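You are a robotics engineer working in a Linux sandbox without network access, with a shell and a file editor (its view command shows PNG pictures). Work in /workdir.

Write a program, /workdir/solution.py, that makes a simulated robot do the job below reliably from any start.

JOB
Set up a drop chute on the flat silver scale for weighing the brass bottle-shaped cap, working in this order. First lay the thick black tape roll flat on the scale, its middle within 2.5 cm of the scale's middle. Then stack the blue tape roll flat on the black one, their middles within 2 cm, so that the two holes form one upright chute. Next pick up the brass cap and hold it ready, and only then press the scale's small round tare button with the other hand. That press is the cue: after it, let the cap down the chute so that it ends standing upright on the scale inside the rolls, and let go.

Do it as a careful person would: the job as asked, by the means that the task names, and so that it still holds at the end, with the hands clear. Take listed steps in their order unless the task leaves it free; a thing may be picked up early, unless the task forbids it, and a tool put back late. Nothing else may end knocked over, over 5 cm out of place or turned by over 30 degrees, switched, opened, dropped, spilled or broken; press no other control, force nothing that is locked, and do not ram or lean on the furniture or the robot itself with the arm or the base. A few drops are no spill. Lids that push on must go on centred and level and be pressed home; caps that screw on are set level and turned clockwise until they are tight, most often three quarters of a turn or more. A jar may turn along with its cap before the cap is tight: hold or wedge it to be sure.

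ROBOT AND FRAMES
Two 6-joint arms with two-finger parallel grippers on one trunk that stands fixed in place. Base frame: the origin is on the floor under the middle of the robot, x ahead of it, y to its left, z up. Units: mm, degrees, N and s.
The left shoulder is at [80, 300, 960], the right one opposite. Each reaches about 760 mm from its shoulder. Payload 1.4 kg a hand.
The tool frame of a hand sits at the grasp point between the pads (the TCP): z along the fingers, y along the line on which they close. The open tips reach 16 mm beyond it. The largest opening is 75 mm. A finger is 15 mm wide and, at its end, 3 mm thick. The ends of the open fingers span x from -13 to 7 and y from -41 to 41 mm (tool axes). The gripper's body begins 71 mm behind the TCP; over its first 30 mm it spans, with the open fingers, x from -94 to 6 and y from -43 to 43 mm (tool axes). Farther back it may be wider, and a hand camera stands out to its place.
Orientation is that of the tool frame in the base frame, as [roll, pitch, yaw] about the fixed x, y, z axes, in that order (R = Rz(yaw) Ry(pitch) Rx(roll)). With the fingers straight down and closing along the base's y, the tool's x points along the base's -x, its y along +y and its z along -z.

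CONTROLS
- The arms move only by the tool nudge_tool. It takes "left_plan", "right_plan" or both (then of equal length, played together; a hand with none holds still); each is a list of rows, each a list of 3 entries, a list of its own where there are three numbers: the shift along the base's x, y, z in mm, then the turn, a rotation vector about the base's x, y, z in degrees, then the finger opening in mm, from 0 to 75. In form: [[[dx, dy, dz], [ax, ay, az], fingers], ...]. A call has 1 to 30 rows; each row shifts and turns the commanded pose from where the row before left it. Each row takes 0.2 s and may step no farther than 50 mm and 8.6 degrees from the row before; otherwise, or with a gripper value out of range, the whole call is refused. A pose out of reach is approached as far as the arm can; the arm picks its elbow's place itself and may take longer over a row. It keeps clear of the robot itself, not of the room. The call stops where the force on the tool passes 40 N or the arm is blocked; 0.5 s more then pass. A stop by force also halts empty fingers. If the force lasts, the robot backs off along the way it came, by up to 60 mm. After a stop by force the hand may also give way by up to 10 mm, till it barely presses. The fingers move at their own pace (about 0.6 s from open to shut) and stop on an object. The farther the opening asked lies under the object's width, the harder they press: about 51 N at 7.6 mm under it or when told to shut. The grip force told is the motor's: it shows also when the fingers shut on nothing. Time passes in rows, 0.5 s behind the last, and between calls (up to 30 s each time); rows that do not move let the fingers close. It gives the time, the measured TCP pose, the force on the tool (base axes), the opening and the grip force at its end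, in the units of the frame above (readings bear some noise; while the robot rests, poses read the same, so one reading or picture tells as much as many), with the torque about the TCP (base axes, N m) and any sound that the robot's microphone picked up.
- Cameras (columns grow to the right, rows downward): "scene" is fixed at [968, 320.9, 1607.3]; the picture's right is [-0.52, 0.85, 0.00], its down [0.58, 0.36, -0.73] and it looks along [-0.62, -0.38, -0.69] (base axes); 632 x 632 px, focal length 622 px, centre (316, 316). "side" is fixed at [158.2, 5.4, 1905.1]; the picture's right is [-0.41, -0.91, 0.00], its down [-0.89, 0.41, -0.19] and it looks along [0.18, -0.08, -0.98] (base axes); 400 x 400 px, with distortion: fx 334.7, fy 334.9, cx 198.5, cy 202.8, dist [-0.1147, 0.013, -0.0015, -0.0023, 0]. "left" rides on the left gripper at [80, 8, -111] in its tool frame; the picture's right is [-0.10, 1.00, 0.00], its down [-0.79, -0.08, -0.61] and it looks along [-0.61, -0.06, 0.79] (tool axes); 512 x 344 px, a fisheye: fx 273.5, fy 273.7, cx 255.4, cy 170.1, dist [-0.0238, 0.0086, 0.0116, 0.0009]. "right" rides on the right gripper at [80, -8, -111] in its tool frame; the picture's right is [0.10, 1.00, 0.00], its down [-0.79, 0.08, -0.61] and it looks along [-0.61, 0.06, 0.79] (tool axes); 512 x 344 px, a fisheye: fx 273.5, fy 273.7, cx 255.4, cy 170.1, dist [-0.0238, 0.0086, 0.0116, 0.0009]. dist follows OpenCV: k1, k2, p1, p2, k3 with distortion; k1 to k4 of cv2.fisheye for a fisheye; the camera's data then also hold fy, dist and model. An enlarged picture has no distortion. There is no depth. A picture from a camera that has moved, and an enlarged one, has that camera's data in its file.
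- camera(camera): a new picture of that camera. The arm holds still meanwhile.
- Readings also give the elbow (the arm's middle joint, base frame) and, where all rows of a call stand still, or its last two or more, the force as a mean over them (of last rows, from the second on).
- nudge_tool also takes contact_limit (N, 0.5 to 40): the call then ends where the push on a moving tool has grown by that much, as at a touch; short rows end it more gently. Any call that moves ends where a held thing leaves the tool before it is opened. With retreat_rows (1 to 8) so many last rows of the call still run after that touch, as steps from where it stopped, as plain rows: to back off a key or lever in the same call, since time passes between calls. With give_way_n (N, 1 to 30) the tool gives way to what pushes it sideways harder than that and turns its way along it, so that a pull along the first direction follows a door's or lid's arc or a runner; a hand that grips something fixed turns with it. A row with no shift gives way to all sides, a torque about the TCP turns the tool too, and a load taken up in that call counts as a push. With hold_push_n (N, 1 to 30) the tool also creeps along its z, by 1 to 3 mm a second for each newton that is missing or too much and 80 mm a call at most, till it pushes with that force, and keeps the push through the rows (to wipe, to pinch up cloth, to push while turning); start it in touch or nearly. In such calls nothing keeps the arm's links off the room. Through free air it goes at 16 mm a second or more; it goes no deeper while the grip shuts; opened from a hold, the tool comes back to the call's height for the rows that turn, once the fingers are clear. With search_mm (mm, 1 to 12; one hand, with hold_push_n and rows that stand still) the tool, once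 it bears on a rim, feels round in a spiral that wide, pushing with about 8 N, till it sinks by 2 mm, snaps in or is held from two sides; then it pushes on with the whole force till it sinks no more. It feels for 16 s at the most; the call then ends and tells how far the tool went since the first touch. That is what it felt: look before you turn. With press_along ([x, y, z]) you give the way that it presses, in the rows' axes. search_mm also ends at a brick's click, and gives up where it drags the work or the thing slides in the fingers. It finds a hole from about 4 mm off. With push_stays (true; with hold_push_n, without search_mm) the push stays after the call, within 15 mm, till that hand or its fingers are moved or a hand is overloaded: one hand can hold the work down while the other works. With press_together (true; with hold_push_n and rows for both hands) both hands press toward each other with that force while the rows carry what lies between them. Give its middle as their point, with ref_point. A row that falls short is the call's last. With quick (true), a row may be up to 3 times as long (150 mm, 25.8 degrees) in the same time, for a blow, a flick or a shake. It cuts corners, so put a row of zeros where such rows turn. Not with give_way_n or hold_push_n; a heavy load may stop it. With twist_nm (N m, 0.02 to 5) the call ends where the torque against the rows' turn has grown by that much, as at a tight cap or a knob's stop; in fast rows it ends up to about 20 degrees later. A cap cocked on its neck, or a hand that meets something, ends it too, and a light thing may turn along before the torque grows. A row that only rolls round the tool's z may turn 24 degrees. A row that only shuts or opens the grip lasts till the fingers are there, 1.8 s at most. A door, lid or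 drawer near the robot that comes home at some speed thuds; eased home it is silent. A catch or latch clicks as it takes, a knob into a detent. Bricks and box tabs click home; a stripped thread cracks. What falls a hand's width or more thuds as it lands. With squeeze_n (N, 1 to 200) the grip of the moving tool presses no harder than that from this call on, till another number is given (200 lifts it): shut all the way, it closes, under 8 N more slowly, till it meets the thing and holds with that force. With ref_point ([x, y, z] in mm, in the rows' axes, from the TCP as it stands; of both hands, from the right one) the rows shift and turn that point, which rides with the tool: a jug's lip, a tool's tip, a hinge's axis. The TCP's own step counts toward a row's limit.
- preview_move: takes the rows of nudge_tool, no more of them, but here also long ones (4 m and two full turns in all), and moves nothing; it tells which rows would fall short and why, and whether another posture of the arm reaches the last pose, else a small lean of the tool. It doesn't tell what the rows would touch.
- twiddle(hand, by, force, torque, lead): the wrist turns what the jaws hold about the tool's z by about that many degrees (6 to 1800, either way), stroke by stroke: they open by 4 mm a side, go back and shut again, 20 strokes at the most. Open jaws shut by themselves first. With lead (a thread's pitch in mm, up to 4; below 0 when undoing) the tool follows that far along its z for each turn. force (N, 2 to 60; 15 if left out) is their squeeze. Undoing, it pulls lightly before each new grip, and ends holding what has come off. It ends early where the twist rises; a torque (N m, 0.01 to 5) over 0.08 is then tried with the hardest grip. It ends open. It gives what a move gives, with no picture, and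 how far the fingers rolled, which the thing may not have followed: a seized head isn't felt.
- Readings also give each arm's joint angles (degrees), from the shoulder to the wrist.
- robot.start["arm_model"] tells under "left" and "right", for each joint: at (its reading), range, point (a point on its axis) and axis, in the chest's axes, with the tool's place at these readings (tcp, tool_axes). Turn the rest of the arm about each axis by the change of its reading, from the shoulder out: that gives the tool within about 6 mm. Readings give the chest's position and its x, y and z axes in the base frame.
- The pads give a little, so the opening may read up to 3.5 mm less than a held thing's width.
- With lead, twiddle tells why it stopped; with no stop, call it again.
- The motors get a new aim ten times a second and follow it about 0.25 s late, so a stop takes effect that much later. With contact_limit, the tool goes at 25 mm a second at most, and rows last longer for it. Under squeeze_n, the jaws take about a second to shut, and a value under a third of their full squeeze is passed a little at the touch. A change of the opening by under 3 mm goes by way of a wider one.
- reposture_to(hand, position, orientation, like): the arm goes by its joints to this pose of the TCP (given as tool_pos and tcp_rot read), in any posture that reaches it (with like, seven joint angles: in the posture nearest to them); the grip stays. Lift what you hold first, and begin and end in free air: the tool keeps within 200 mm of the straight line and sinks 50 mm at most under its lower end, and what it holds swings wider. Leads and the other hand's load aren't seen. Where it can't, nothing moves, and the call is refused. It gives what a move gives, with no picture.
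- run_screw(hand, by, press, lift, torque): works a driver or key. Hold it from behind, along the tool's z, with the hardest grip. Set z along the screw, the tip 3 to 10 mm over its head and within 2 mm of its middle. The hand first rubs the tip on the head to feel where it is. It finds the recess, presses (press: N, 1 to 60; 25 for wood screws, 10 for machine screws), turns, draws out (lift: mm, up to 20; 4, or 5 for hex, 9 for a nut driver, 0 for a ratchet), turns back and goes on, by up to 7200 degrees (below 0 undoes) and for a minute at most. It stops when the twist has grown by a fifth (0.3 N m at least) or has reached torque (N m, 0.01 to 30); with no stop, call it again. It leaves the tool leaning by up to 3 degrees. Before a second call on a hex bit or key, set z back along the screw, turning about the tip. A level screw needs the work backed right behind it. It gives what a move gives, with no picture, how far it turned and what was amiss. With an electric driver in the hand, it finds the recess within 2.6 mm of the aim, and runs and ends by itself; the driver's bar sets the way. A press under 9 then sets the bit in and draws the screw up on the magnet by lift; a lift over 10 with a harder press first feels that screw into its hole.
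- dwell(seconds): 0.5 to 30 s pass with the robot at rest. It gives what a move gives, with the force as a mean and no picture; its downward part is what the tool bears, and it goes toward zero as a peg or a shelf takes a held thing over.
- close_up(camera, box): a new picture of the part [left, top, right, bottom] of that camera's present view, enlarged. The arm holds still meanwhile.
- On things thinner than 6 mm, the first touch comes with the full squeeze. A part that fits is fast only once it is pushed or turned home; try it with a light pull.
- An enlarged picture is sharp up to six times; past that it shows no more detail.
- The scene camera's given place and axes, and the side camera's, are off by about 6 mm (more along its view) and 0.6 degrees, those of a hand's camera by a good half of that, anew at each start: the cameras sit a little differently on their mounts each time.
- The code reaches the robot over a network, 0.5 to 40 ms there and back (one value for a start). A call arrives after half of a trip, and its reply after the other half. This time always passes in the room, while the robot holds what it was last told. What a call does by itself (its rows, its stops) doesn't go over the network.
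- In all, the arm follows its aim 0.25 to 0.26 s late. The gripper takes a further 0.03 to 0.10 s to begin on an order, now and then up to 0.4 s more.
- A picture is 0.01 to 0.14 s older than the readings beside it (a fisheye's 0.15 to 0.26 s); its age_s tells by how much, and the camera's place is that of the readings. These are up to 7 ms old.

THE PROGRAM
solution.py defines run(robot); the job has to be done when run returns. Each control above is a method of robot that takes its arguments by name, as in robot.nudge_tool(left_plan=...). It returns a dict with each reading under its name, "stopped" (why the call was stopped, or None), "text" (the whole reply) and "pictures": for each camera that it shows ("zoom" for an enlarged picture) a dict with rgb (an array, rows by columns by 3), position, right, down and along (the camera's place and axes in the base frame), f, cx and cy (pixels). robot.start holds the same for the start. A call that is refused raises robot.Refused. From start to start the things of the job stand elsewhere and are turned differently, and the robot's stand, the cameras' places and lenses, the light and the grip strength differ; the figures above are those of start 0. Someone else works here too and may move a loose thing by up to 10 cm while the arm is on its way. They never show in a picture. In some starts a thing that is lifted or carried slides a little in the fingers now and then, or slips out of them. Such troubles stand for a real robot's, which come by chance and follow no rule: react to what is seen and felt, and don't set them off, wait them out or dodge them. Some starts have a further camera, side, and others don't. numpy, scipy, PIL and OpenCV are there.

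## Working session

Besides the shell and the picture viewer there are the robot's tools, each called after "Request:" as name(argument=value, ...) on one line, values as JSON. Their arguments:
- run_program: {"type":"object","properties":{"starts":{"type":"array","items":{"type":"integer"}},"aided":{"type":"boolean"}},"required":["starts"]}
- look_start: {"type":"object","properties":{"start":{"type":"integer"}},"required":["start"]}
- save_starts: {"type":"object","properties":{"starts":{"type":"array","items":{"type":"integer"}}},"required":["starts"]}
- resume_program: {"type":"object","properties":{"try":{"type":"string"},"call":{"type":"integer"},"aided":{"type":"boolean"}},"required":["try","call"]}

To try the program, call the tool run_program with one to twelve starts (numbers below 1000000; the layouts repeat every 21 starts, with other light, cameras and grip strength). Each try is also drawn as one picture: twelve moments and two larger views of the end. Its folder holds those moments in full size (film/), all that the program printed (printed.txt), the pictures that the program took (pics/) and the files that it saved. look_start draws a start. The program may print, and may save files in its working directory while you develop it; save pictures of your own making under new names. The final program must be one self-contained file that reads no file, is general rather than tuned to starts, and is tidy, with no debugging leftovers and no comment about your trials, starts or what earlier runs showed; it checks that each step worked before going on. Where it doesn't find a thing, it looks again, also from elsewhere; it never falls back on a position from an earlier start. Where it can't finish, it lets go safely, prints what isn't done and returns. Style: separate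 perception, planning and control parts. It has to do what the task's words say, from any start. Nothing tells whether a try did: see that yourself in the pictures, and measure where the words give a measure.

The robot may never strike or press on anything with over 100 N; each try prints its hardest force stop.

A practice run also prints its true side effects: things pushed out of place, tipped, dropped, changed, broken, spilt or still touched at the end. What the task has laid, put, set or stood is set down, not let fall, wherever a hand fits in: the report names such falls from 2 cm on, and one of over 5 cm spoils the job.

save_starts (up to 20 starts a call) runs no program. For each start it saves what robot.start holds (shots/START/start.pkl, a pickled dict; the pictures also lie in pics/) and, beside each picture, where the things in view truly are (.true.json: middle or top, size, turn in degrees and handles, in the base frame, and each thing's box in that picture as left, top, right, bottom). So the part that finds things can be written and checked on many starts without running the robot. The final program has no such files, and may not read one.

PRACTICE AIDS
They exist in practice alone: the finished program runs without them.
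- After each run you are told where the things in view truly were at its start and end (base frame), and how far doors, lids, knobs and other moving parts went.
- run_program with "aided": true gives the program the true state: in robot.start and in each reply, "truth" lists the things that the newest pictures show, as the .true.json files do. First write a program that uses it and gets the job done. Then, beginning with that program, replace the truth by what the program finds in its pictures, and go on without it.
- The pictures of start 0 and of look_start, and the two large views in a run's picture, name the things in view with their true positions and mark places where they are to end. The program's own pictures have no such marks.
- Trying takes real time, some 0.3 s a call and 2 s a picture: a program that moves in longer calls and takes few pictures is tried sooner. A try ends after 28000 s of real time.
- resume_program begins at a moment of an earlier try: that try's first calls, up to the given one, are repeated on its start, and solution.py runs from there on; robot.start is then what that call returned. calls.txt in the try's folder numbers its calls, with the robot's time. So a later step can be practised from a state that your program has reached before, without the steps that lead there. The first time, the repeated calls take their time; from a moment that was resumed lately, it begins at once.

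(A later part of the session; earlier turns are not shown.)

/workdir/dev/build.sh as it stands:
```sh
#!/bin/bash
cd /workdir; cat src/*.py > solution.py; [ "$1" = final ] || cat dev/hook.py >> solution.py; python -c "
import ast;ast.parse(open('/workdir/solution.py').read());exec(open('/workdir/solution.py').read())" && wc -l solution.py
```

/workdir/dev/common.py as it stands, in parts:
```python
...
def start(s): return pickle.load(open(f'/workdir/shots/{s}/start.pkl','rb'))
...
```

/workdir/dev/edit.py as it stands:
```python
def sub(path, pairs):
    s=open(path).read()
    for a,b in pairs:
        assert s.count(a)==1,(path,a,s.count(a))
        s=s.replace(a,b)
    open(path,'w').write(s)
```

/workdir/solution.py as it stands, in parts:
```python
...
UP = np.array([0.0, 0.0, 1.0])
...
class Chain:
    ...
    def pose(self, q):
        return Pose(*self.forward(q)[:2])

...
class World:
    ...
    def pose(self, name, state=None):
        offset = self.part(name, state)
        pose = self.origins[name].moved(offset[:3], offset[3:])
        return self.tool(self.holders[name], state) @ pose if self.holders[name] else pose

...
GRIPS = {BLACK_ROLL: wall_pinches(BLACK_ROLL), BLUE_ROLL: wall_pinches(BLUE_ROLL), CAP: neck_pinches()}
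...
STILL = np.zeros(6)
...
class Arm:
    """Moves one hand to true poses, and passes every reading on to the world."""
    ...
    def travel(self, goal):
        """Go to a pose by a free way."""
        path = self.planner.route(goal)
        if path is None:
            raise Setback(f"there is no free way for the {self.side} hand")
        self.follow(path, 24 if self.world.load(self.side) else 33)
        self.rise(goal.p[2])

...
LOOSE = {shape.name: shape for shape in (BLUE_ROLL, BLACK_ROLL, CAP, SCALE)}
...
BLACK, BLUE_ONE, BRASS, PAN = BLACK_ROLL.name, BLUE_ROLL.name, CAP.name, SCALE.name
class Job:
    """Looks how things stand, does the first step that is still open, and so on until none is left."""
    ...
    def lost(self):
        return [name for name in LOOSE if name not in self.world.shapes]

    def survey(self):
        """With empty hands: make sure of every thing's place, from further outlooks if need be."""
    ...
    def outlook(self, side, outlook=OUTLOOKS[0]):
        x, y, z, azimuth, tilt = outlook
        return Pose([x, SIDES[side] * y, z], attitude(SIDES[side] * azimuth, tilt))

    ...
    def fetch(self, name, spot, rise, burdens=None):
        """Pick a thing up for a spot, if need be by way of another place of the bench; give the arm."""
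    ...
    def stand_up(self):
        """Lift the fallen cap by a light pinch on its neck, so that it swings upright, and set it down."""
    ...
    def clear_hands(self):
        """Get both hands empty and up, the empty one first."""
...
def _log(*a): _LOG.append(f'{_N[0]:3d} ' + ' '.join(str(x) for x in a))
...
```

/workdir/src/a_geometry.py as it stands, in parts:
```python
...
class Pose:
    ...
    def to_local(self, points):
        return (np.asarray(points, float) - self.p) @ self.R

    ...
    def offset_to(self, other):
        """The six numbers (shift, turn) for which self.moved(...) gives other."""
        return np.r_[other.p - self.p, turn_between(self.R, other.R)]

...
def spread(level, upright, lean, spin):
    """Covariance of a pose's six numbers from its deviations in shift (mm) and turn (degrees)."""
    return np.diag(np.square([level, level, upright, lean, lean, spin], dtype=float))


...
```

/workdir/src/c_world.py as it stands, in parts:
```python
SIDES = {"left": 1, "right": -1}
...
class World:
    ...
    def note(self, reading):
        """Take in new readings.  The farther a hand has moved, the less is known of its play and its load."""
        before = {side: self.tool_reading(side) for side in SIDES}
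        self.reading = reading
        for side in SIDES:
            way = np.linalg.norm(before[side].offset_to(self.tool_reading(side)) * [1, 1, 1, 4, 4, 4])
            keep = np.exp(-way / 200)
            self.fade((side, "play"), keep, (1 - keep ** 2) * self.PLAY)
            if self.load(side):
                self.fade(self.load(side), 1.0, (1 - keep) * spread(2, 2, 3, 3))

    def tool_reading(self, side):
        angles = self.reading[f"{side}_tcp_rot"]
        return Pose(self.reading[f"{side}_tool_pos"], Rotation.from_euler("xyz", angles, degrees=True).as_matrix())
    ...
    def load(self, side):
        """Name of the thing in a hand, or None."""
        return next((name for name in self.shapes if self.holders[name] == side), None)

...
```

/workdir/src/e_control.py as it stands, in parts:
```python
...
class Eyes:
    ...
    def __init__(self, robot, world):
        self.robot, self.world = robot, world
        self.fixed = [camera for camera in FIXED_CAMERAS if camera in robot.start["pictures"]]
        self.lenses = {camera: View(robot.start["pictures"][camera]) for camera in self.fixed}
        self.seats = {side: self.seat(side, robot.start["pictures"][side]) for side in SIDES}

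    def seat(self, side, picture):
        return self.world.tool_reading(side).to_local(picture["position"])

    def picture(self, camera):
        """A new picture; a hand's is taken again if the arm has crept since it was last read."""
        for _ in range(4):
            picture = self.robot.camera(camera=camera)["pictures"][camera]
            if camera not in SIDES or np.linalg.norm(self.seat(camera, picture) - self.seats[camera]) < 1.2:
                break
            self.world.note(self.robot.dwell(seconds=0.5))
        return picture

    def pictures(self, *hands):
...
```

```bash
cd /workdir && python - <<'E'
import sys; sys.path.insert(0,'dev')
from edit import sub
sub('src/e_control.py', [
('''        self.seats = {side: self.seat(side, robot.start["pictures"][side]) for side in SIDES}

    def seat(self, side, picture):
        return self.world.tool_reading(side).to_local(picture["position"])
''',''),
('''        """A new picture; a hand's is taken again if the arm has crept since it was last read."""
        for _ in range(4):
            picture = self.robot.camera(camera=camera)["pictures"][camera]
            if camera not in SIDES or np.linalg.norm(self.seat(camera, picture) - self.seats[camera]) < 1.2:
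                break
            self.world.note(self.robot.dwell(seconds=0.5))
        return picture
''','''        """A new picture; for a hand's, the arms must have stopped creeping."""
        for _ in range(4 if camera in SIDES else 0):
            if self.world.note(self.robot.dwell(seconds=0.5)) < 2.0:
                break
        return self.robot.camera(camera=camera)["pictures"][camera]
''')])
sub('src/c_world.py', [
('''        """Take in new readings.  The farther a hand has moved, the less is known of its play and its load."""
        before = {side: self.tool_reading(side) for side in SIDES}
        self.reading = reading
        for side in SIDES:
            way = np.linalg.norm(before[side].offset_to(self.tool_reading(side)) * [1, 1, 1, 4, 4, 4])
            keep''','''        """Take in new readings; tell how far the hands have moved since the last."""
        before = {side: self.tool_reading(side) for side in SIDES}
        self.reading = reading
        ways = {side: np.linalg.norm(before[side].offset_to(self.tool_reading(side)) * [1, 1, 1, 4, 4, 4])
                for side in SIDES}
        for side, way in ways.items():
            keep'''),
('''spread(2, 2, 3, 3))

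    def tool_reading''','''spread(2, 2, 3, 3))
        return max(ways.values())

    def tool_reading''')])
E
dev/build.sh; sed -n '/== take_hold left black/,/== survey/p' runs/016_start18/log.txt | sed -n '14,60p' | cut -c1-170; sed -n '/== take_hold left brass/,$p' runs/016_start18/log.txt | cut -c1-170
```

```text
1846 solution.py
 25 == survey
 26 == take_hold left black roll
 27 t57 l 15 cmd [237.3 -55.7 -79.9] lag [-7.2 0.2 0.4] F [-2 1 0] w 46.0 45.9  
 28 LOOK scene   b1:1.00 b2:0.82 blu:0.99 bra:0.80 sca:0.99 bla:0.98 
 31 LOOK left   b1:0.84 bra:1.00 bla:0.98 corr [-0.7 0.6 -0.2 -0.0 -0.0 -0.1]
 32 t60 l 7 cmd [8.5 -0.6 -18.0] lag [3.1 -0.9 5.8] F [0 -0 3] w 46.0 45.9  
 33 t62 l 6 cmd [-3.0 0.8 -12.1] lag [0.3 -0.2 -1.1] F [-0 0 2] w 46.0 45.9  
 34 t64 l 5 cmd [-0.2 0.2 -4.9] lag [-0.2 0.2 0.9] F [-0 -1 2] w 46.0 45.9  
 35 LOOK scene   b1:1.00 b2:0.82 blu:0.99 bra:0.80 sca:0.99 bla:0.97 
 43 LOOK left   b1:0.95 bla:0.89 corr [0.1 -0.7 0.2 -0.1 0.0 0.0]
 44 t70 l 7 cmd [0.2 0.6 -18.3] lag [0.5 0.0 -0.4] F [-0 -0 2] w 46.0 45.9  
 45 t72 l 6 cmd [-0.6 -0.0 -9.2] lag [0.5 -0.4 1.0] F [-0 1 2] w 46.0 45.9  
 46 t74 l 5 cmd [-0.4 0.4 -4.2] lag [-0.1 -0.4 -1.6] F [-2 -0 1] w 46.0 45.9  
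 47 LOOK left   b1:0.90 sca:0.69 bla:0.79 corr [0.2 -0.6 0.3 -0.1 0.0 -0.0]
 48 t76 l 3 cmd [0.0 0.0 0.0] lag [0.0 0.6 0.0] F [-2 1 0] w 0.0 22.8  
 49 t78 l 8 cmd [-0.3 -0.0 35.0] lag [-10.1 -1.0 -29.3] F [0 0 -6] w 0.0 22.8  
 50 t80 l 8 cmd [-0.2 -0.0 28.6] lag [1.1 -0.1 -0.4] F [-0 -0 -5] w 0.0 22.4  
 51 LOOK scene   b1:1.00 b2:0.82 blu:0.99 bra:0.80 sca:0.99 bla:0.95>[2 -3 -1]e[2 2 1]lean5/5 
 52 LOOK left   b1:0.94 bla:0.98e[1 2 -0]lean6/5 corr [-1.0 -0.5 -0.8 0.2 0.2 -0.0]
 52 == set_down left scale
 52 -- place left [0.0 -32.8 0.0] 0.1s
 53 t85 l 19 cmd [25.4 -300.7 21.9] lag [1.2 4.5 7.0] F [-4 3 -5] w 0.0 22.4  
 54 LOOK scene   b1:1.00 b2:0.82 blu:0.99 bra:0.89 sca:0.94 bla:0.73e[3 0 1]lean2/2 
 62 LOOK left   b2:0.94 blu:0.69 bra:0.81 sca:0.77 bla:0.99e[2 -1 -0]lean2/2 corr [-0.5 -0.7 -3.1 0.5 0.1 -0.1]
 63 t92 l 6 cmd [-0.7 -7.0 -8.9] lag [0.6 1.5 1.0] F [-5 3 -4] w 0.0 22.4  
 64 t94 l 6 cmd [-0.5 -1.9 -13.8] lag [-0.2 -0.0 4.9] F [0 0 0] w 0.0 22.4  
 65 t95 l 6 cmd [0.3 0.0 -9.4] lag [-0.4 -0.0 1.2] F [1 1 -1] w 0.0 22.4  
 66 t97 l 5 cmd [0.4 -0.0 -4.6] lag [-0.4 -0.2 0.7] F [-0 1 1] w 0.0 22.4  
 74 LOOK left   b2:0.95 blu:0.66 bra:0.94 sca:0.75 bla:0.93e[3 -1 -1]lean0/0 corr [0.2 0.2 -0.4 0.1 -0.1 0.0]
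 75 t103 l 5 cmd [-0.0 0.4 -6.6] lag [-0.8 0.5 -1.7] F [-0 1 -2] w 0.0 22.4  
 76 t105 l 6 cmd [0.4 -0.6 -5.3] lag [0.5 -0.1 1.1] F [-2 2 -2] w 0.0 22.4  
 77 t106 l 4 cmd [-3.3 1.3 -7.4] lag [3.5 -1.8 7.1] F [-1 -0 -0] w 0.0 22.4  
 78 t108 l 3 cmd [0.0 0.0 0.0] lag [3.0 -1.7 2.9] F [0 -1 1] w 46.0 45.5  
 79 t110 l 9 cmd [-0.4 0.3 50.0] lag [2.6 -0.6 -5.0] F [-2 2 -1] w 46.0 45.5  
 80 LOOK scene   b1:1.00 b2:0.84 blu:0.99 bra:0.89 sca:0.98 bla:0.91 
 88 LOOK left   b2:0.94 blu:0.70 bra:0.89 sca:0.76 bla:0.88 corr [-0.4 -0.3 -0.2 0.1 -0.0 -0.1]
 89 t120 l 21 cmd [-263.7 361.9 71.9] lag [1.2 0.3 5.7] F [2 -1 2] w 46.0 45.5  
 89 == clear_hands
 89 == survey
125 == take_hold left brass cap
126 t175 l 3 cmd [0.0 0.0 0.0] lag [0.3 -0.7 0.0] F [2 1 1] w 40.0 39.6  
127 t180 l 25 cmd [470.1 -159.4 -44.2] lag [-2.1 1.8 2.1] F [-8 3 -3] w 40.0 39.6  
128 LOOK scene   b1:1.00 b2:0.82 blu:1.00 bra:0.94 sca:0.96 
133 LOOK left   bra:0.76 corr [0.2 -1.6 0.5 -0.1 0.0 -0.0]
134 t185 l 9 cmd [2.0 0.1 -19.6] lag [0.2 -0.9 -13.4] F [10 -2 2] w 40.0 39.6  
135 LOOK scene   b1:1.00 b2:0.85 blu:1.00 bra:0.79 sca:0.97 
143 LOOK left   bra:0.94 corr [-0.4 -0.3 -0.1 -0.1 0.0 0.0]
144 t192 l 10 cmd [0.4 1.2 -15.3] lag [0.5 -1.6 0.2] F [9 -1 0] w 40.0 39.6  
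145 t194 l 6 cmd [-0.5 1.3 -7.8] lag [-0.4 -0.1 0.7] F [6 -2 1] w 40.0 39.6  
146 t196 l 4 cmd [0.4 0.0 -2.5] lag [-0.0 -0.1 2.2] F [9 -2 1] w 40.0 39.6  
147 t197 l 4 cmd [-0.0 0.1 -2.1] lag [-0.4 -0.0 1.4] F [1 0 -1] w 40.0 39.6  
155 LOOK left   bra:0.87 corr [-0.7 -1.0 0.3 -0.0 0.0 0.0]
156 t203 l 4 cmd [1.0 1.1 -2.1] lag [-0.9 -0.6 5.0] F [-5 1 -2] w 40.0 39.6  
157 t204 l 5 cmd [1.0 0.6 -4.6] lag [-0.3 -1.0 7.6] F [-7 2 -1] w 40.0 39.6  
158 t206 l 5 cmd [0.3 1.0 -6.8] lag [0.5 0.3 5.1] F [-2 1 1] w 40.0 39.6  
159 t207 l 5 cmd [-0.5 -0.3 -5.9] lag [0.4 -0.2 -0.9] F [-6 1 -0] w 40.0 39.6  
160 t209 l 3 cmd [0.0 0.0 0.0] lag [0.1 0.5 0.1] F [-5 2 1] w 0.0 13.9  
161 t211 l 9 cmd [-0.2 0.0 35.0] lag [-5.4 1.1 -26.8] F [-9 1 -4] w 0.0 13.9  
162 t214 l 10 cmd [-0.1 0.0 26.4] lag [0.7 -0.7 2.5] F [-11 2 -3] w 0.0 13.9  
163 LOOK scene   b1:1.00 b2:0.83 blu:1.00 bra:0.98>[-8 1 1]e[3 -1 7]lean3/4 sca:0.96 
171 LOOK left   bra:0.79e[5 -0 5]lean7/5 corr [-1.4 -0.5 0.8 -0.2 0.1 0.0]
171 == press_tare left right
172 t220 r 3 cmd [0.0 0.0 0.0] lag [0.0 0.3 -0.1] F [1 -1 1] w 0.0 0.0  
172 == hold_ready left right
172 -- touch right cost 0.20 at [576 -55 936] az 32 tilt 45 roll 0 0.4s
173 t226 l 19 cmd [-95.9 -79.7 24.8] lag [4.5 3.3 -10.3] F [5 -0 -2] w 0.0 13.9  
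174 t227 l 6 cmd [-0.0 0.0 10.9] lag [-1.1 0.3 -8.7] F [0 1 -5] w 0.0 13.9  
175 t232 r 20 cmd [272.3 317.3 -83.1] lag [-3.1 -2.1 6.4] F [-4 -2 -2] w 0.0 0.0  
176 LOOK scene   b1:1.00 b2:0.85 blu:1.00 bra:0.85e[-0 -1 4]lean1/2 sca:0.97 
177 LOOK right   b2:1.00 blu:1.00 bra:-e[-0 -1 4]lean1/2 sca:0.94 bla:0.94 corr [0.4 -1.0 1.9 -0.3 0.0 -0.1]
178 t234 r 8 cmd [2.0 3.0 -23.1] lag [1.9 0.5 4.3] F [0 -1 2] w 0.0 0.0  
179 t236 r 6 cmd [-2.0 -0.7 -13.8] lag [0.1 0.9 -2.0] F [0 1 2] w 0.0 0.0  
180 t238 r 6 cmd [-0.1 -0.9 -5.6] lag [-0.1 -0.4 -3.3] F [1 -0 1] w 0.0 0.0  
181 LOOK right   blu:1.00 bra:-e[0 -1 4]lean1/2 sca:0.92 bla:1.00 corr [-0.9 0.2 0.0 -0.0 0.0 0.1]
182 t240 r 6 cmd [1.1 0.2 -8.2] lag [-0.5 0.9 1.2] F [1 0 2] w 0.0 0.0  
183 t241 r 4 cmd [0.4 -0.9 -3.5] lag [-0.1 0.1 1.1] F [-0 0 2] w 0.0 0.0  
184 LOOK right   blu:1.00 bra:-e[0 -1 4]lean1/2 sca:0.90 bla:0.98 corr [-0.2 0.0 0.1 -0.1 0.0 0.0]
185 t243 r 6 cmd [0.3 -0.1 -6.7] lag [-0.1 0.7 1.3] F [-4 -2 0] w 0.0 0.0  
186 t246 r 9 cmd [-19.7 -9.4 -42.8] lag [19.5 9.1 38.5] F [-3 -2 5] w 0.0 0.0  {'heard': 'click'}
187 t248 r 8 cmd [19.8 9.4 42.4] lag [-18.1 -8.4 -38.6] F [-1 -1 2] w 0.0 0.0  
188 t250 r 8 cmd [0.4 0.2 40.8] lag [-0.3 -1.1 -9.3] F [-3 -2 -2] w 0.0 0.0  
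189 t252 r 6 cmd [0.1 0.0 9.2] lag [-0.6 0.3 0.7] F [-3 -1 -2] w 0.0 0.0  
190 t256 r 20 cmd [-277.0 -320.4 96.3] lag [0.7 -1.2 1.6] F [0 -0 0] w 0.0 0.0  
190 == set_down left blue roll
190 -- place left [0.2 -25.7 0.0] 0.1s
191 t261 l 18 cmd [-96.8 -80.1 58.4] lag [2.1 0.2 5.0] F [6 -2 0] w 0.0 13.9  
192 LOOK scene   b1:1.00 b2:0.85 blu:1.00 bra:0.50e[2 1 4]lean1/1 sca:0.98 bla:0.71 
200 LOOK left   b2:0.94 bra:0.88e[2 -1 2]lean1/1 corr [-0.4 0.3 -0.8 0.5 0.2 -0.1]
201 t267 l 6 cmd [-2.5 -0.8 -6.7] lag [0.1 -0.4 0.8] F [6 -2 -0] w 0.0 13.9  
202 t270 l 10 cmd [-0.4 0.3 -42.3] lag [-1.7 -0.2 5.9] F [2 -1 -1] w 0.0 13.9  
203 t272 l 8 cmd [1.5 0.2 -24.1] lag [-3.2 0.7 7.9] F [-0 -0 -1] w 0.0 13.9  
204 t274 l 7 cmd [3.2 -0.7 -16.0] lag [-0.2 0.4 0.6] F [-1 0 -1] w 0.0 13.9  
205 t276 l 6 cmd [0.2 -0.4 -8.3] lag [-0.5 0.0 -0.5] F [0 1 0] w 0.0 13.9  
213 LOOK left   b2:0.90 blu:0.97 bra:-e[2 -0 0]lean0/0 sca:0.83 corr [-0.5 0.5 -0.3 0.1 -0.2 -0.1]
214 t282 l 6 cmd [0.7 -0.4 -7.0] lag [1.2 -0.5 1.4] F [1 -0 0] w 0.0 13.9  
215 t283 l 5 cmd [-1.3 0.5 -3.0] lag [-0.4 -0.1 -2.7] F [-0 -0 -1] w 0.0 13.9  
216 t285 l 6 cmd [0.3 0.1 -3.3] lag [0.2 0.3 2.3] F [0 1 1] w 0.0 13.9  
217 t286 l 4 cmd [-2.6 1.2 -9.8] lag [2.6 -1.4 9.5] F [0 0 1] w 0.0 13.9  
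218 t288 l 3 cmd [0.0 0.0 0.0] lag [1.0 -0.4 2.5] F [2 -0 1] w 40.0 39.6  
219 t290 l 9 cmd [0.0 -0.0 49.8] lag [2.2 -1.0 -8.5] F [1 0 -3] w 40.0 39.6  
220 LOOK scene   b1:1.00 b2:0.83 blu:1.00 bra:0.69 sca:0.99 bla:0.72 
228 LOOK left   b2:0.90 blu:0.94 bra:0.93 corr [0.1 -0.2 -0.8 -0.0 0.0 -0.0]
229 t299 l 20 cmd [-278.0 315.0 31.1] lag [-0.0 0.6 9.1] F [0 -1 -2] w 40.0 39.6  
229 == clear_hands
230 t301 r 3 cmd [0.0 0.0 0.0] lag [0.0 0.3 0.0] F [1 0 1] w 40.0 39.9  
230 == survey
231 LOOK scene   b1:1.00 b2:0.85 blu:1.00 bra:0.74 sca:0.97 bla:0.67 
```

```bash
cd /workdir && cat dev/build.sh && cat > dev/scen.py <<'E'


# ---- development scenario: drop a carried thing
import os as _os, sys as _sys
_dice = np.random.default_rng(int.from_bytes(_os.urandom(4), 'little'))
_DROPS = [_CHOICES[_dice.integers(len(_CHOICES))]]
_send = Arm.send
def _dropping(self, steps, **limits):
    callers = []; f = _sys._getframe(1)
    while f: callers.append(f.f_code.co_name); f = f.f_back
    if _DROPS and self.world.load(self.side) == _DROPS[0][0] and all(c in callers for c in _DROPS[0][1]) and len(steps) > 6:
        name, _, lo, hi = _DROPS.pop(0)
        k = max(1, int((len(steps) - 3) * _dice.uniform(lo, hi)))
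        rows = [[s[:3], s[3:], 0] for s in np.array(steps).tolist()][:min(k, 25)]
        tail = np.array(steps)[min(k, 25)].tolist()
        self.robot.nudge_tool(**{f"{self.side}_plan": rows + [[tail[:3], tail[3:], GRIPS[LOOSE[name]].opening]] + [[[0] * 3, [0] * 3, GRIPS[LOOSE[name]].opening]] * 2})
        print('DROP', name, _, k, len(steps)); _log('!! DROP', name, _, k, len(steps))
        return _send(self, [STILL] * 4)
    return _send(self, steps, **limits)
Arm.send = _dropping
E
cat > dev/scen.sh <<'E'
#!/bin/bash
# usage: scen.sh "<python list of choices>" [extra python]
cd /workdir && dev/build.sh && echo "_CHOICES = $1" >> solution.py && cat dev/scen.py >> solution.py && echo "$2" >> solution.py && python -m py_compile solution.py && echo scenario ok
E
chmod +x dev/scen.sh
cat > dev/caponly.py <<'E'
def _work(self):
    self.survey()
    for _ in range(4):
        try:
            if _DROPS:
                arm = self.fetch(BRASS, self.homes[0] * 0.4 + self.homes[2] * 0.6 + 20 * UP, 60)
                arm.travel(self.outlook(arm.side))
            self.clear_hands(); self.survey()
            if self.lost() or self.world.pose(BRASS).lean < 45: return
            self.stand_up()
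        except Setback as s: print('Setback', s)
Job.work = _work
E
dev/scen.sh "[('brass cap', ['travel'], 0.2, 0.4)]" "$(cat dev/caponly.py)"
```

```text
#!/bin/bash
cd /workdir; cat src/*.py > solution.py; [ "$1" = final ] || cat dev/hook.py >> solution.py; python -c "
import ast;ast.parse(open('/workdir/solution.py').read());exec(open('/workdir/solution.py').read())" && wc -l solution.py
1846 solution.py
scenario ok
```

Request:
run_program(starts=[1,2,4,5,6,7], aided=true)

```text
start 1: the program ran to its end; ended at 106 s after 61 calls; force stops 0; side effects: cap master tipped; cap master was dropped, not set down; picture: runs/017_start1/film.png
truly, at the start (base frame, mm): duct tape middle [551.0, 209.0, 924.0], turned -71.0 degrees; parts scale middle [520.0, 29.0, 909.0], turned -90.0 degrees; masking tape middle [525.0, -161.0, 912.0], turned 85.0 degrees; brass master cap middle [672.0, 138.0, 939.0], turned -89.0 degrees; parts scale tare button middle [434.0, -26.0, 919.0], slid to -0.0 (shut 0.0, open 2.0); pocket tray middle [718.0, -260.0, 915.0], turned -93.0 degrees; left start button middle [685.0, 455.0, 962.0], slid to -0.0 (shut 0.0, open 4.0)
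truly, at the end (base frame, mm): duct tape middle [546.0, 214.0, 924.0], turned -70.0 degrees; parts scale middle [520.0, 29.0, 909.0], turned -90.0 degrees; masking tape middle [525.0, -161.0, 912.0], turned 85.0 degrees; brass master cap middle [535.0, 214.0, 937.0], turned -112.0 degrees; parts scale tare button middle [434.0, -26.0, 919.0], slid to -0.0 (shut 0.0, open 2.0); gauge plunger middle [445.0, -540.0, 1152.0], slid to -0.0 (shut 0.0, open 32.0); left start button middle [685.0, 455.0, 962.0], slid to -0.0 (shut 0.0, open 4.0)
truly, parts that move: parts scale tare button slides from 0 (shut) to 2 (open) mm: -0 at the start, -0 to -0 on the way, -0 at the end; left start button slides from 0 (shut) to 4 (open) mm: -0 at the start, -0 to -0 on the way, -0 at the end; gauge plunger slides from 0 (shut) to 32 (open) mm: -0 at the start, -0 to -0 on the way, -0 at the end; right start button slides from 0 (shut) to 4 (open) mm: -0 at the start, -0 to -0 on the way, -0 at the end
DROP brass cap ['travel'] 9 32
Setback the brass cap has slipped out of the fingers
Setback the brass cap has moved
Setback no grip reaches the fallen cap
Setback no grip reaches the fallen cap
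Not done: laying the black roll on the scale; stacking the blue roll on the black one; taring the scale and letting the cap down the chute.
calls 61 real 172

start 2: the program ran to its end; ended at 68 s after 33 calls; force stops 0; side effects: cap master tipped; picture: runs/017_start2/film.png
truly, at the start (base frame, mm): duct tape middle [453.0, 164.0, 924.0], turned 94.0 degrees; parts scale middle [518.0, -100.0, 909.0], turned -82.0 degrees; masking tape middle [516.0, -300.0, 912.0], turned -94.0 degrees; brass master cap middle [655.0, 129.0, 939.0], turned -138.0 degrees; parts scale tare button middle [440.0, -166.0, 919.0], slid to -0.0 (shut 0.0, open 2.0); left start button middle [685.0, 255.0, 962.0], slid to -0.0 (shut 0.0, open 4.0); right start button middle [685.0, -255.0, 962.0], slid to -0.0 (shut 0.0, open 4.0); count button middle [290.0, 690.0, 984.0], slid to -0.0 (shut 0.0, open 4.0); ring lift switch middle [410.0, 690.0, 987.0], turned to 0.0 degrees (shut 0.0, open 60.0); pocket tray middle [718.0, -460.0, 915.0], turned -93.0 degrees
truly, at the end (base frame, mm): duct tape middle [453.0, 164.0, 924.0], turned 94.0 degrees; parts scale middle [518.0, -100.0, 909.0], turned -82.0 degrees; masking tape middle [516.0, -300.0, 912.0], turned -94.0 degrees; brass master cap middle [671.0, 93.0, 918.0], turned -150.0 degrees; parts scale tare button middle [440.0, -166.0, 919.0], slid to -0.0 (shut 0.0, open 2.0); left start button middle [685.0, 255.0, 962.0], slid to -0.0 (shut 0.0, open 4.0); right start button middle [685.0, -255.0, 962.0], slid to -0.0 (shut 0.0, open 4.0); gauge plunger middle [445.0, -740.0, 1152.0], slid to -0.0 (shut 0.0, open 32.0); scouring sponge middle [890.0, -226.0, 916.0]
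truly, parts that move: parts scale tare button slides from 0 (shut) to 2 (open) mm: -0 at the start, -0 to -0 on the way, -0 at the end; left start button slides from 0 (shut) to 4 (open) mm: -0 at the start, -0 to -0 on the way, -0 at the end; right start button slides from 0 (shut) to 4 (open) mm: -0 at the start, -0 to -0 on the way, -0 at the end; count button slides from 0 (shut) to 4 (open) mm: -0 at the start, -0 to -0 on the way, -0 at the end; ring lift switch turns from 0 (shut) to 60 (open) degrees: 0 at the start, 0 to 0 on the way, 0 at the end; park button slides from 0 (shut) to 4 (open) mm: -0 at the start, -0 to -0 on the way, -0 at the end; gauge plunger slides from 0 (shut) to 32 (open) mm: -0 at the start, -0 to -0 on the way, -0 at the end
Setback the brass cap has slipped out of the fingers
 line 1621, in fetch
    cost, arm, tool = plan(self.world.pose(name))
                      ~~~~^^^^^^^^^^^^^^^^^^^^^^^
  File "solution.py", line 1619, in plan
    return self.best_pick(name, pose, spot, rise, burdens)
           ~~~~~~~~~~~~~~^^^^^^^^^^^^^^^^^^^^^^^^^^^^^^^^^
  File "solution.py", line 1515, in best_pick
    cost, tool = arm.planner.pick(name, pose, spot, rise)
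                 ~~~~~~~~~~~~~~~~^^^^^^^^^^^^^^^^^^^^^^^^
  File "solution.py", line 1830, in outer
    try: r = inner(self, *a, **k)
             ~~~~~^^^^^^^^^^^^^^^
  File "solution.py", line 1128, in pick
    grips = GRIPS[self.world.shapes[name]]
                  ~~~~~~~~~~~~~~~~~^^^^^^
KeyError: 'brass cap'

calls 33 real 114

start 4: the program ran to its end; ended at 136 s after 89 calls; force stops 0; side effects: cap master was dropped, not set down; picture: runs/017_start4/film.png
truly, at the start (base frame, mm): duct tape middle [427.0, 258.0, 924.0], turned -176.0 degrees; parts scale middle [529.0, -50.0, 909.0], turned -90.0 degrees; masking tape middle [511.0, -257.0, 912.0], turned -122.0 degrees; brass master cap middle [618.0, 110.0, 939.0], turned -40.0 degrees; parts scale tare button middle [443.0, -105.0, 919.0], slid to -0.0 (shut 0.0, open 2.0); right start button middle [685.0, -255.0, 962.0], slid to -0.0 (shut 0.0, open 4.0); left start button middle [685.0, 255.0, 962.0], slid to -0.0 (shut 0.0, open 4.0); pocket tray middle [718.0, -460.0, 915.0], turned -93.0 degrees
truly, at the end (base frame, mm): duct tape middle [427.0, 258.0, 924.0], turned -176.0 degrees; parts scale middle [529.0, -50.0, 909.0], turned -90.0 degrees; masking tape middle [511.0, -257.0, 912.0], turned -122.0 degrees; brass master cap middle [581.0, 138.0, 939.0], turned -32.0 degrees; parts scale tare button middle [443.0, -105.0, 919.0], slid to -0.0 (shut 0.0, open 2.0); count button middle [290.0, 690.0, 984.0], slid to -0.0 (shut 0.0, open 4.0); ring lift switch middle [410.0, 690.0, 987.0], turned to 0.0 degrees (shut 0.0, open 60.0); right start button middle [685.0, -255.0, 962.0], slid to -0.0 (shut 0.0, open 4.0); left start button middle [685.0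, 255.0, 962.0], slid to -0.0 (shut 0.0, open 4.0)
truly, parts that move: parts scale tare button slides from 0 (shut) to 2 (open) mm: -0 at the start, -0 to -0 on the way, -0 at the end; right start button slides from 0 (shut) to 4 (open) mm: -0 at the start, -0 to -0 on the way, -0 at the end; left start button slides from 0 (shut) to 4 (open) mm: -0 at the start, -0 to -0 on the way, -0 at the end; ring lift switch turns from 0 (shut) to 60 (open) degrees: 0 at the start, 0 to 0 on the way, 0 at the end; gauge plunger slides from 0 (shut) to 32 (open) mm: -0 at the start, -0 to -0 on the way, -0 at the end; count button slides from 0 (shut) to 4 (open) mm: -0 at the start, -0 to -0 on the way, -0 at the end
DROP brass cap ['travel'] 5 29
Setback the brass cap has slipped out of the fingers
Not done: laying the black roll on the scale; stacking the blue roll on the black one; taring the scale and letting the cap down the chute.
calls 89 real 175

start 5: the program ran to its end; ended at 129 s after 82 calls; force stops 0; side effects: cap master is still touched; picture: runs/017_start5/film.png
truly, at the start (base frame, mm): duct tape middle [449.0, 191.0, 924.0], turned 155.0 degrees; parts scale middle [499.0, 12.0, 909.0], turned -88.0 degrees; masking tape middle [436.0, -211.0, 912.0], turned 71.0 degrees; brass master cap middle [695.0, 118.0, 939.0], turned -144.0 degrees; parts scale tare button middle [415.0, -46.0, 919.0], slid to -0.0 (shut 0.0, open 2.0); pocket tray middle [718.0, -260.0, 915.0], turned -93.0 degrees; left start button middle [685.0, 455.0, 962.0], slid to -0.0 (shut 0.0, open 4.0)
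truly, at the end (base frame, mm): duct tape middle [470.0, 241.0, 924.0], turned 153.0 degrees; parts scale middle [499.0, 12.0, 909.0], turned -88.0 degrees; masking tape middle [436.0, -211.0, 912.0], turned 71.0 degrees; brass master cap middle [550.0, 196.0, 972.0], turned -143.0 degrees; parts scale tare button middle [415.0, -46.0, 919.0], slid to -0.0 (shut 0.0, open 2.0); gauge plunger middle [445.0, -540.0, 1152.0], slid to -0.0 (shut 0.0, open 32.0); right start button middle [685.0, -55.0, 962.0], slid to -0.0 (shut 0.0, open 4.0); left start button middle [685.0, 455.0, 962.0], slid to -0.0 (shut 0.0, open 4.0); scouring sponge middle [890.0, -49.0, 916.0]
truly, parts that move: parts scale tare button slides from 0 (shut) to 2 (open) mm: -0 at the start, -0 to -0 on the way, -0 at the end; left start button slides from 0 (shut) to 4 (open) mm: -0 at the start, -0 to -0 on the way, -0 at the end; gauge plunger slides from 0 (shut) to 32 (open) mm: -0 at the start, -0 to -0 on the way, -0 at the end; right start button slides from 0 (shut) to 4 (open) mm: -0 at the start, -0 to -0 on the way, -0 at the end
DROP brass cap ['travel'] 5 28
Setback the brass cap has slipped out of the fingers
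Setback there is no room to set the brass cap down as it is held
Setback there is no room to set the brass cap down as it is held
Setback there is no room to set the brass cap down as it is held
Not done: laying the black roll on the scale; stacking the blue roll on the black one; taring the scale and letting the cap down the chute.
calls 82 real 177

start 6: the program ran to its end; ended at 136 s after 85 calls; force stops 0; side effects: none; picture: runs/017_start6/film.png
truly, at the start (base frame, mm): duct tape middle [433.0, 470.0, 924.0], turned 135.0 degrees; parts scale middle [421.0, 186.0, 909.0], turned 12.0 degrees; masking tape middle [389.0, -147.0, 912.0], turned 158.0 degrees; brass master cap middle [594.0, 440.0, 939.0], turned -38.0 degrees; parts scale tare button middle [493.0, 113.0, 919.0], slid to -0.0 (shut 0.0, open 2.0); gauge plunger middle [395.0, -740.0, 1152.0], slid to -0.0 (shut 0.0, open 32.0); left start button middle [635.0, 255.0, 962.0], slid to -0.0 (shut 0.0, open 4.0); count button middle [240.0, 690.0, 984.0], slid to -0.0 (shut 0.0, open 4.0); ring lift switch middle [360.0, 690.0, 987.0], turned to 0.0 degrees (shut 0.0, open 60.0)
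truly, at the end (base frame, mm): duct tape middle [433.0, 470.0, 924.0], turned 135.0 degrees; parts scale middle [421.0, 186.0, 909.0], turned 12.0 degrees; masking tape middle [389.0, -147.0, 912.0], turned 158.0 degrees; brass master cap middle [524.0, 337.0, 939.0], turned -130.0 degrees; parts scale tare button middle [493.0, 113.0, 919.0], slid to -0.0 (shut 0.0, open 2.0); count button middle [240.0, 690.0, 984.0], slid to -0.0 (shut 0.0, open 4.0); ring lift switch middle [360.0, 690.0, 987.0], turned to 0.0 degrees (shut 0.0, open 60.0); left start button middle [635.0, 255.0, 962.0], slid to -0.0 (shut 0.0, open 4.0); right start button middle [635.0, -255.0, 962.0], slid to -0.0 (shut 0.0, open 4.0); park button middle [240.0, 760.0, 984.0], slid to -0.0 (shut 0.0, open 4.0); pocket tray middle [668.0, -460.0, 915.0], turned -93.0 degrees; red light switch middle [360.0, 790.0, 987.0], turned to 60.0 degrees (shut 0.0, open 60.0)
truly, parts that move: parts scale tare button slides from 0 (shut) to 2 (open) mm: -0 at the start, -0 to -0 on the way, -0 at the end; gauge plunger slides from 0 (shut) to 32 (open) mm: -0 at the start, -0 to -0 on the way, -0 at the end; left start button slides from 0 (shut) to 4 (open) mm: -0 at the start, -0 to -0 on the way, -0 at the end; count button slides from 0 (shut) to 4 (open) mm: -0 at the start, -0 to -0 on the way, -0 at the end; ring lift switch turns from 0 (shut) to 60 (open) degrees: 0 at the start, 0 to 0 on the way, 0 at the end; park button slides from 0 (shut) to 4 (open) mm: -0 at the start, -0 to -0 on the way, -0 at the end; red light switch turns from 0 (shut) to 60 (open) degrees: 60 at the start, 60 to 60 on the way, 60 at the end; right start button slides from 0 (shut) to 4 (open) mm: -0 at the start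, -0 to -0 on the way, -0 at the end
DROP brass cap ['travel'] 8 28
Setback the brass cap has slipped out of the fingers
Not done: laying the black roll on the scale; stacking the blue roll on the black one; taring the scale and letting the cap down the chute.
calls 85 real 186

start 7: the program ran to its end; ended at 416 s after 94 calls; force stops 0; side effects: cap master tipped; cap master on the floor; cap master was dropped, not set down; picture: runs/017_start7/film.png
truly, at the start (base frame, mm): duct tape middle [558.0, 269.0, 924.0], turned -2.0 degrees; parts scale middle [580.0, 63.0, 909.0], turned 173.0 degrees; masking tape middle [560.0, -219.0, 912.0], turned -171.0 degrees; brass master cap middle [709.0, 326.0, 939.0], turned 32.0 degrees; parts scale tare button middle [536.0, 155.0, 919.0], slid to -0.0 (shut 0.0, open 2.0); left start button middle [785.0, 255.0, 962.0], slid to -0.0 (shut 0.0, open 4.0); right start button middle [785.0, -255.0, 962.0], slid to -0.0 (shut 0.0, open 4.0); count button middle [390.0, 690.0, 984.0], slid to -0.0 (shut 0.0, open 4.0); ring lift switch middle [510.0, 690.0, 987.0], turned to 0.0 degrees (shut 0.0, open 60.0); pocket tray middle [818.0, -460.0, 915.0], turned -93.0 degrees
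truly, at the end (base frame, mm): duct tape middle [558.0, 269.0, 924.0], turned -2.0 degrees; parts scale middle [580.0, 63.0, 909.0], turned 173.0 degrees; masking tape middle [560.0, -219.0, 912.0], turned -171.0 degrees; brass master cap middle [267.0, 373.0, 18.0], turned 92.0 degrees; parts scale tare button middle [536.0, 155.0, 919.0], slid to -0.0 (shut 0.0, open 2.0); count button middle [390.0, 690.0, 984.0], slid to -0.0 (shut 0.0, open 4.0); ring lift switch middle [510.0, 690.0, 987.0], turned to 0.0 degrees (shut 0.0, open 60.0); park button middle [390.0, 760.0, 984.0], slid to -0.0 (shut 0.0, open 4.0)
truly, parts that move: parts scale tare button slides from 0 (shut) to 2 (open) mm: -0 at the start, -0 to -0 on the way, -0 at the end; left start button slides from 0 (shut) to 4 (open) mm: -0 at the start, -0 to -0 on the way, -0 at the end; right start button slides from 0 (shut) to 4 (open) mm: -0 at the start, -0 to -0 on the way, -0 at the end; count button slides from 0 (shut) to 4 (open) mm: -0 at the start, -0 to -0 on the way, -0 at the end; ring lift switch turns from 0 (shut) to 60 (open) degrees: 0 at the start, 0 to 0 on the way, 0 at the end; park button slides from 0 (shut) to 4 (open) mm: -0 at the start, -0 to -0 on the way, -0 at the end
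DROP brass cap ['travel'] 6 30
Setback the brass cap has slipped out of the fingers
The brass cap cannot be found.
Not done: laying the black roll on the scale; stacking the blue roll on the black one; taring the scale and letting the cap down the chute.
calls 94 real 831
```

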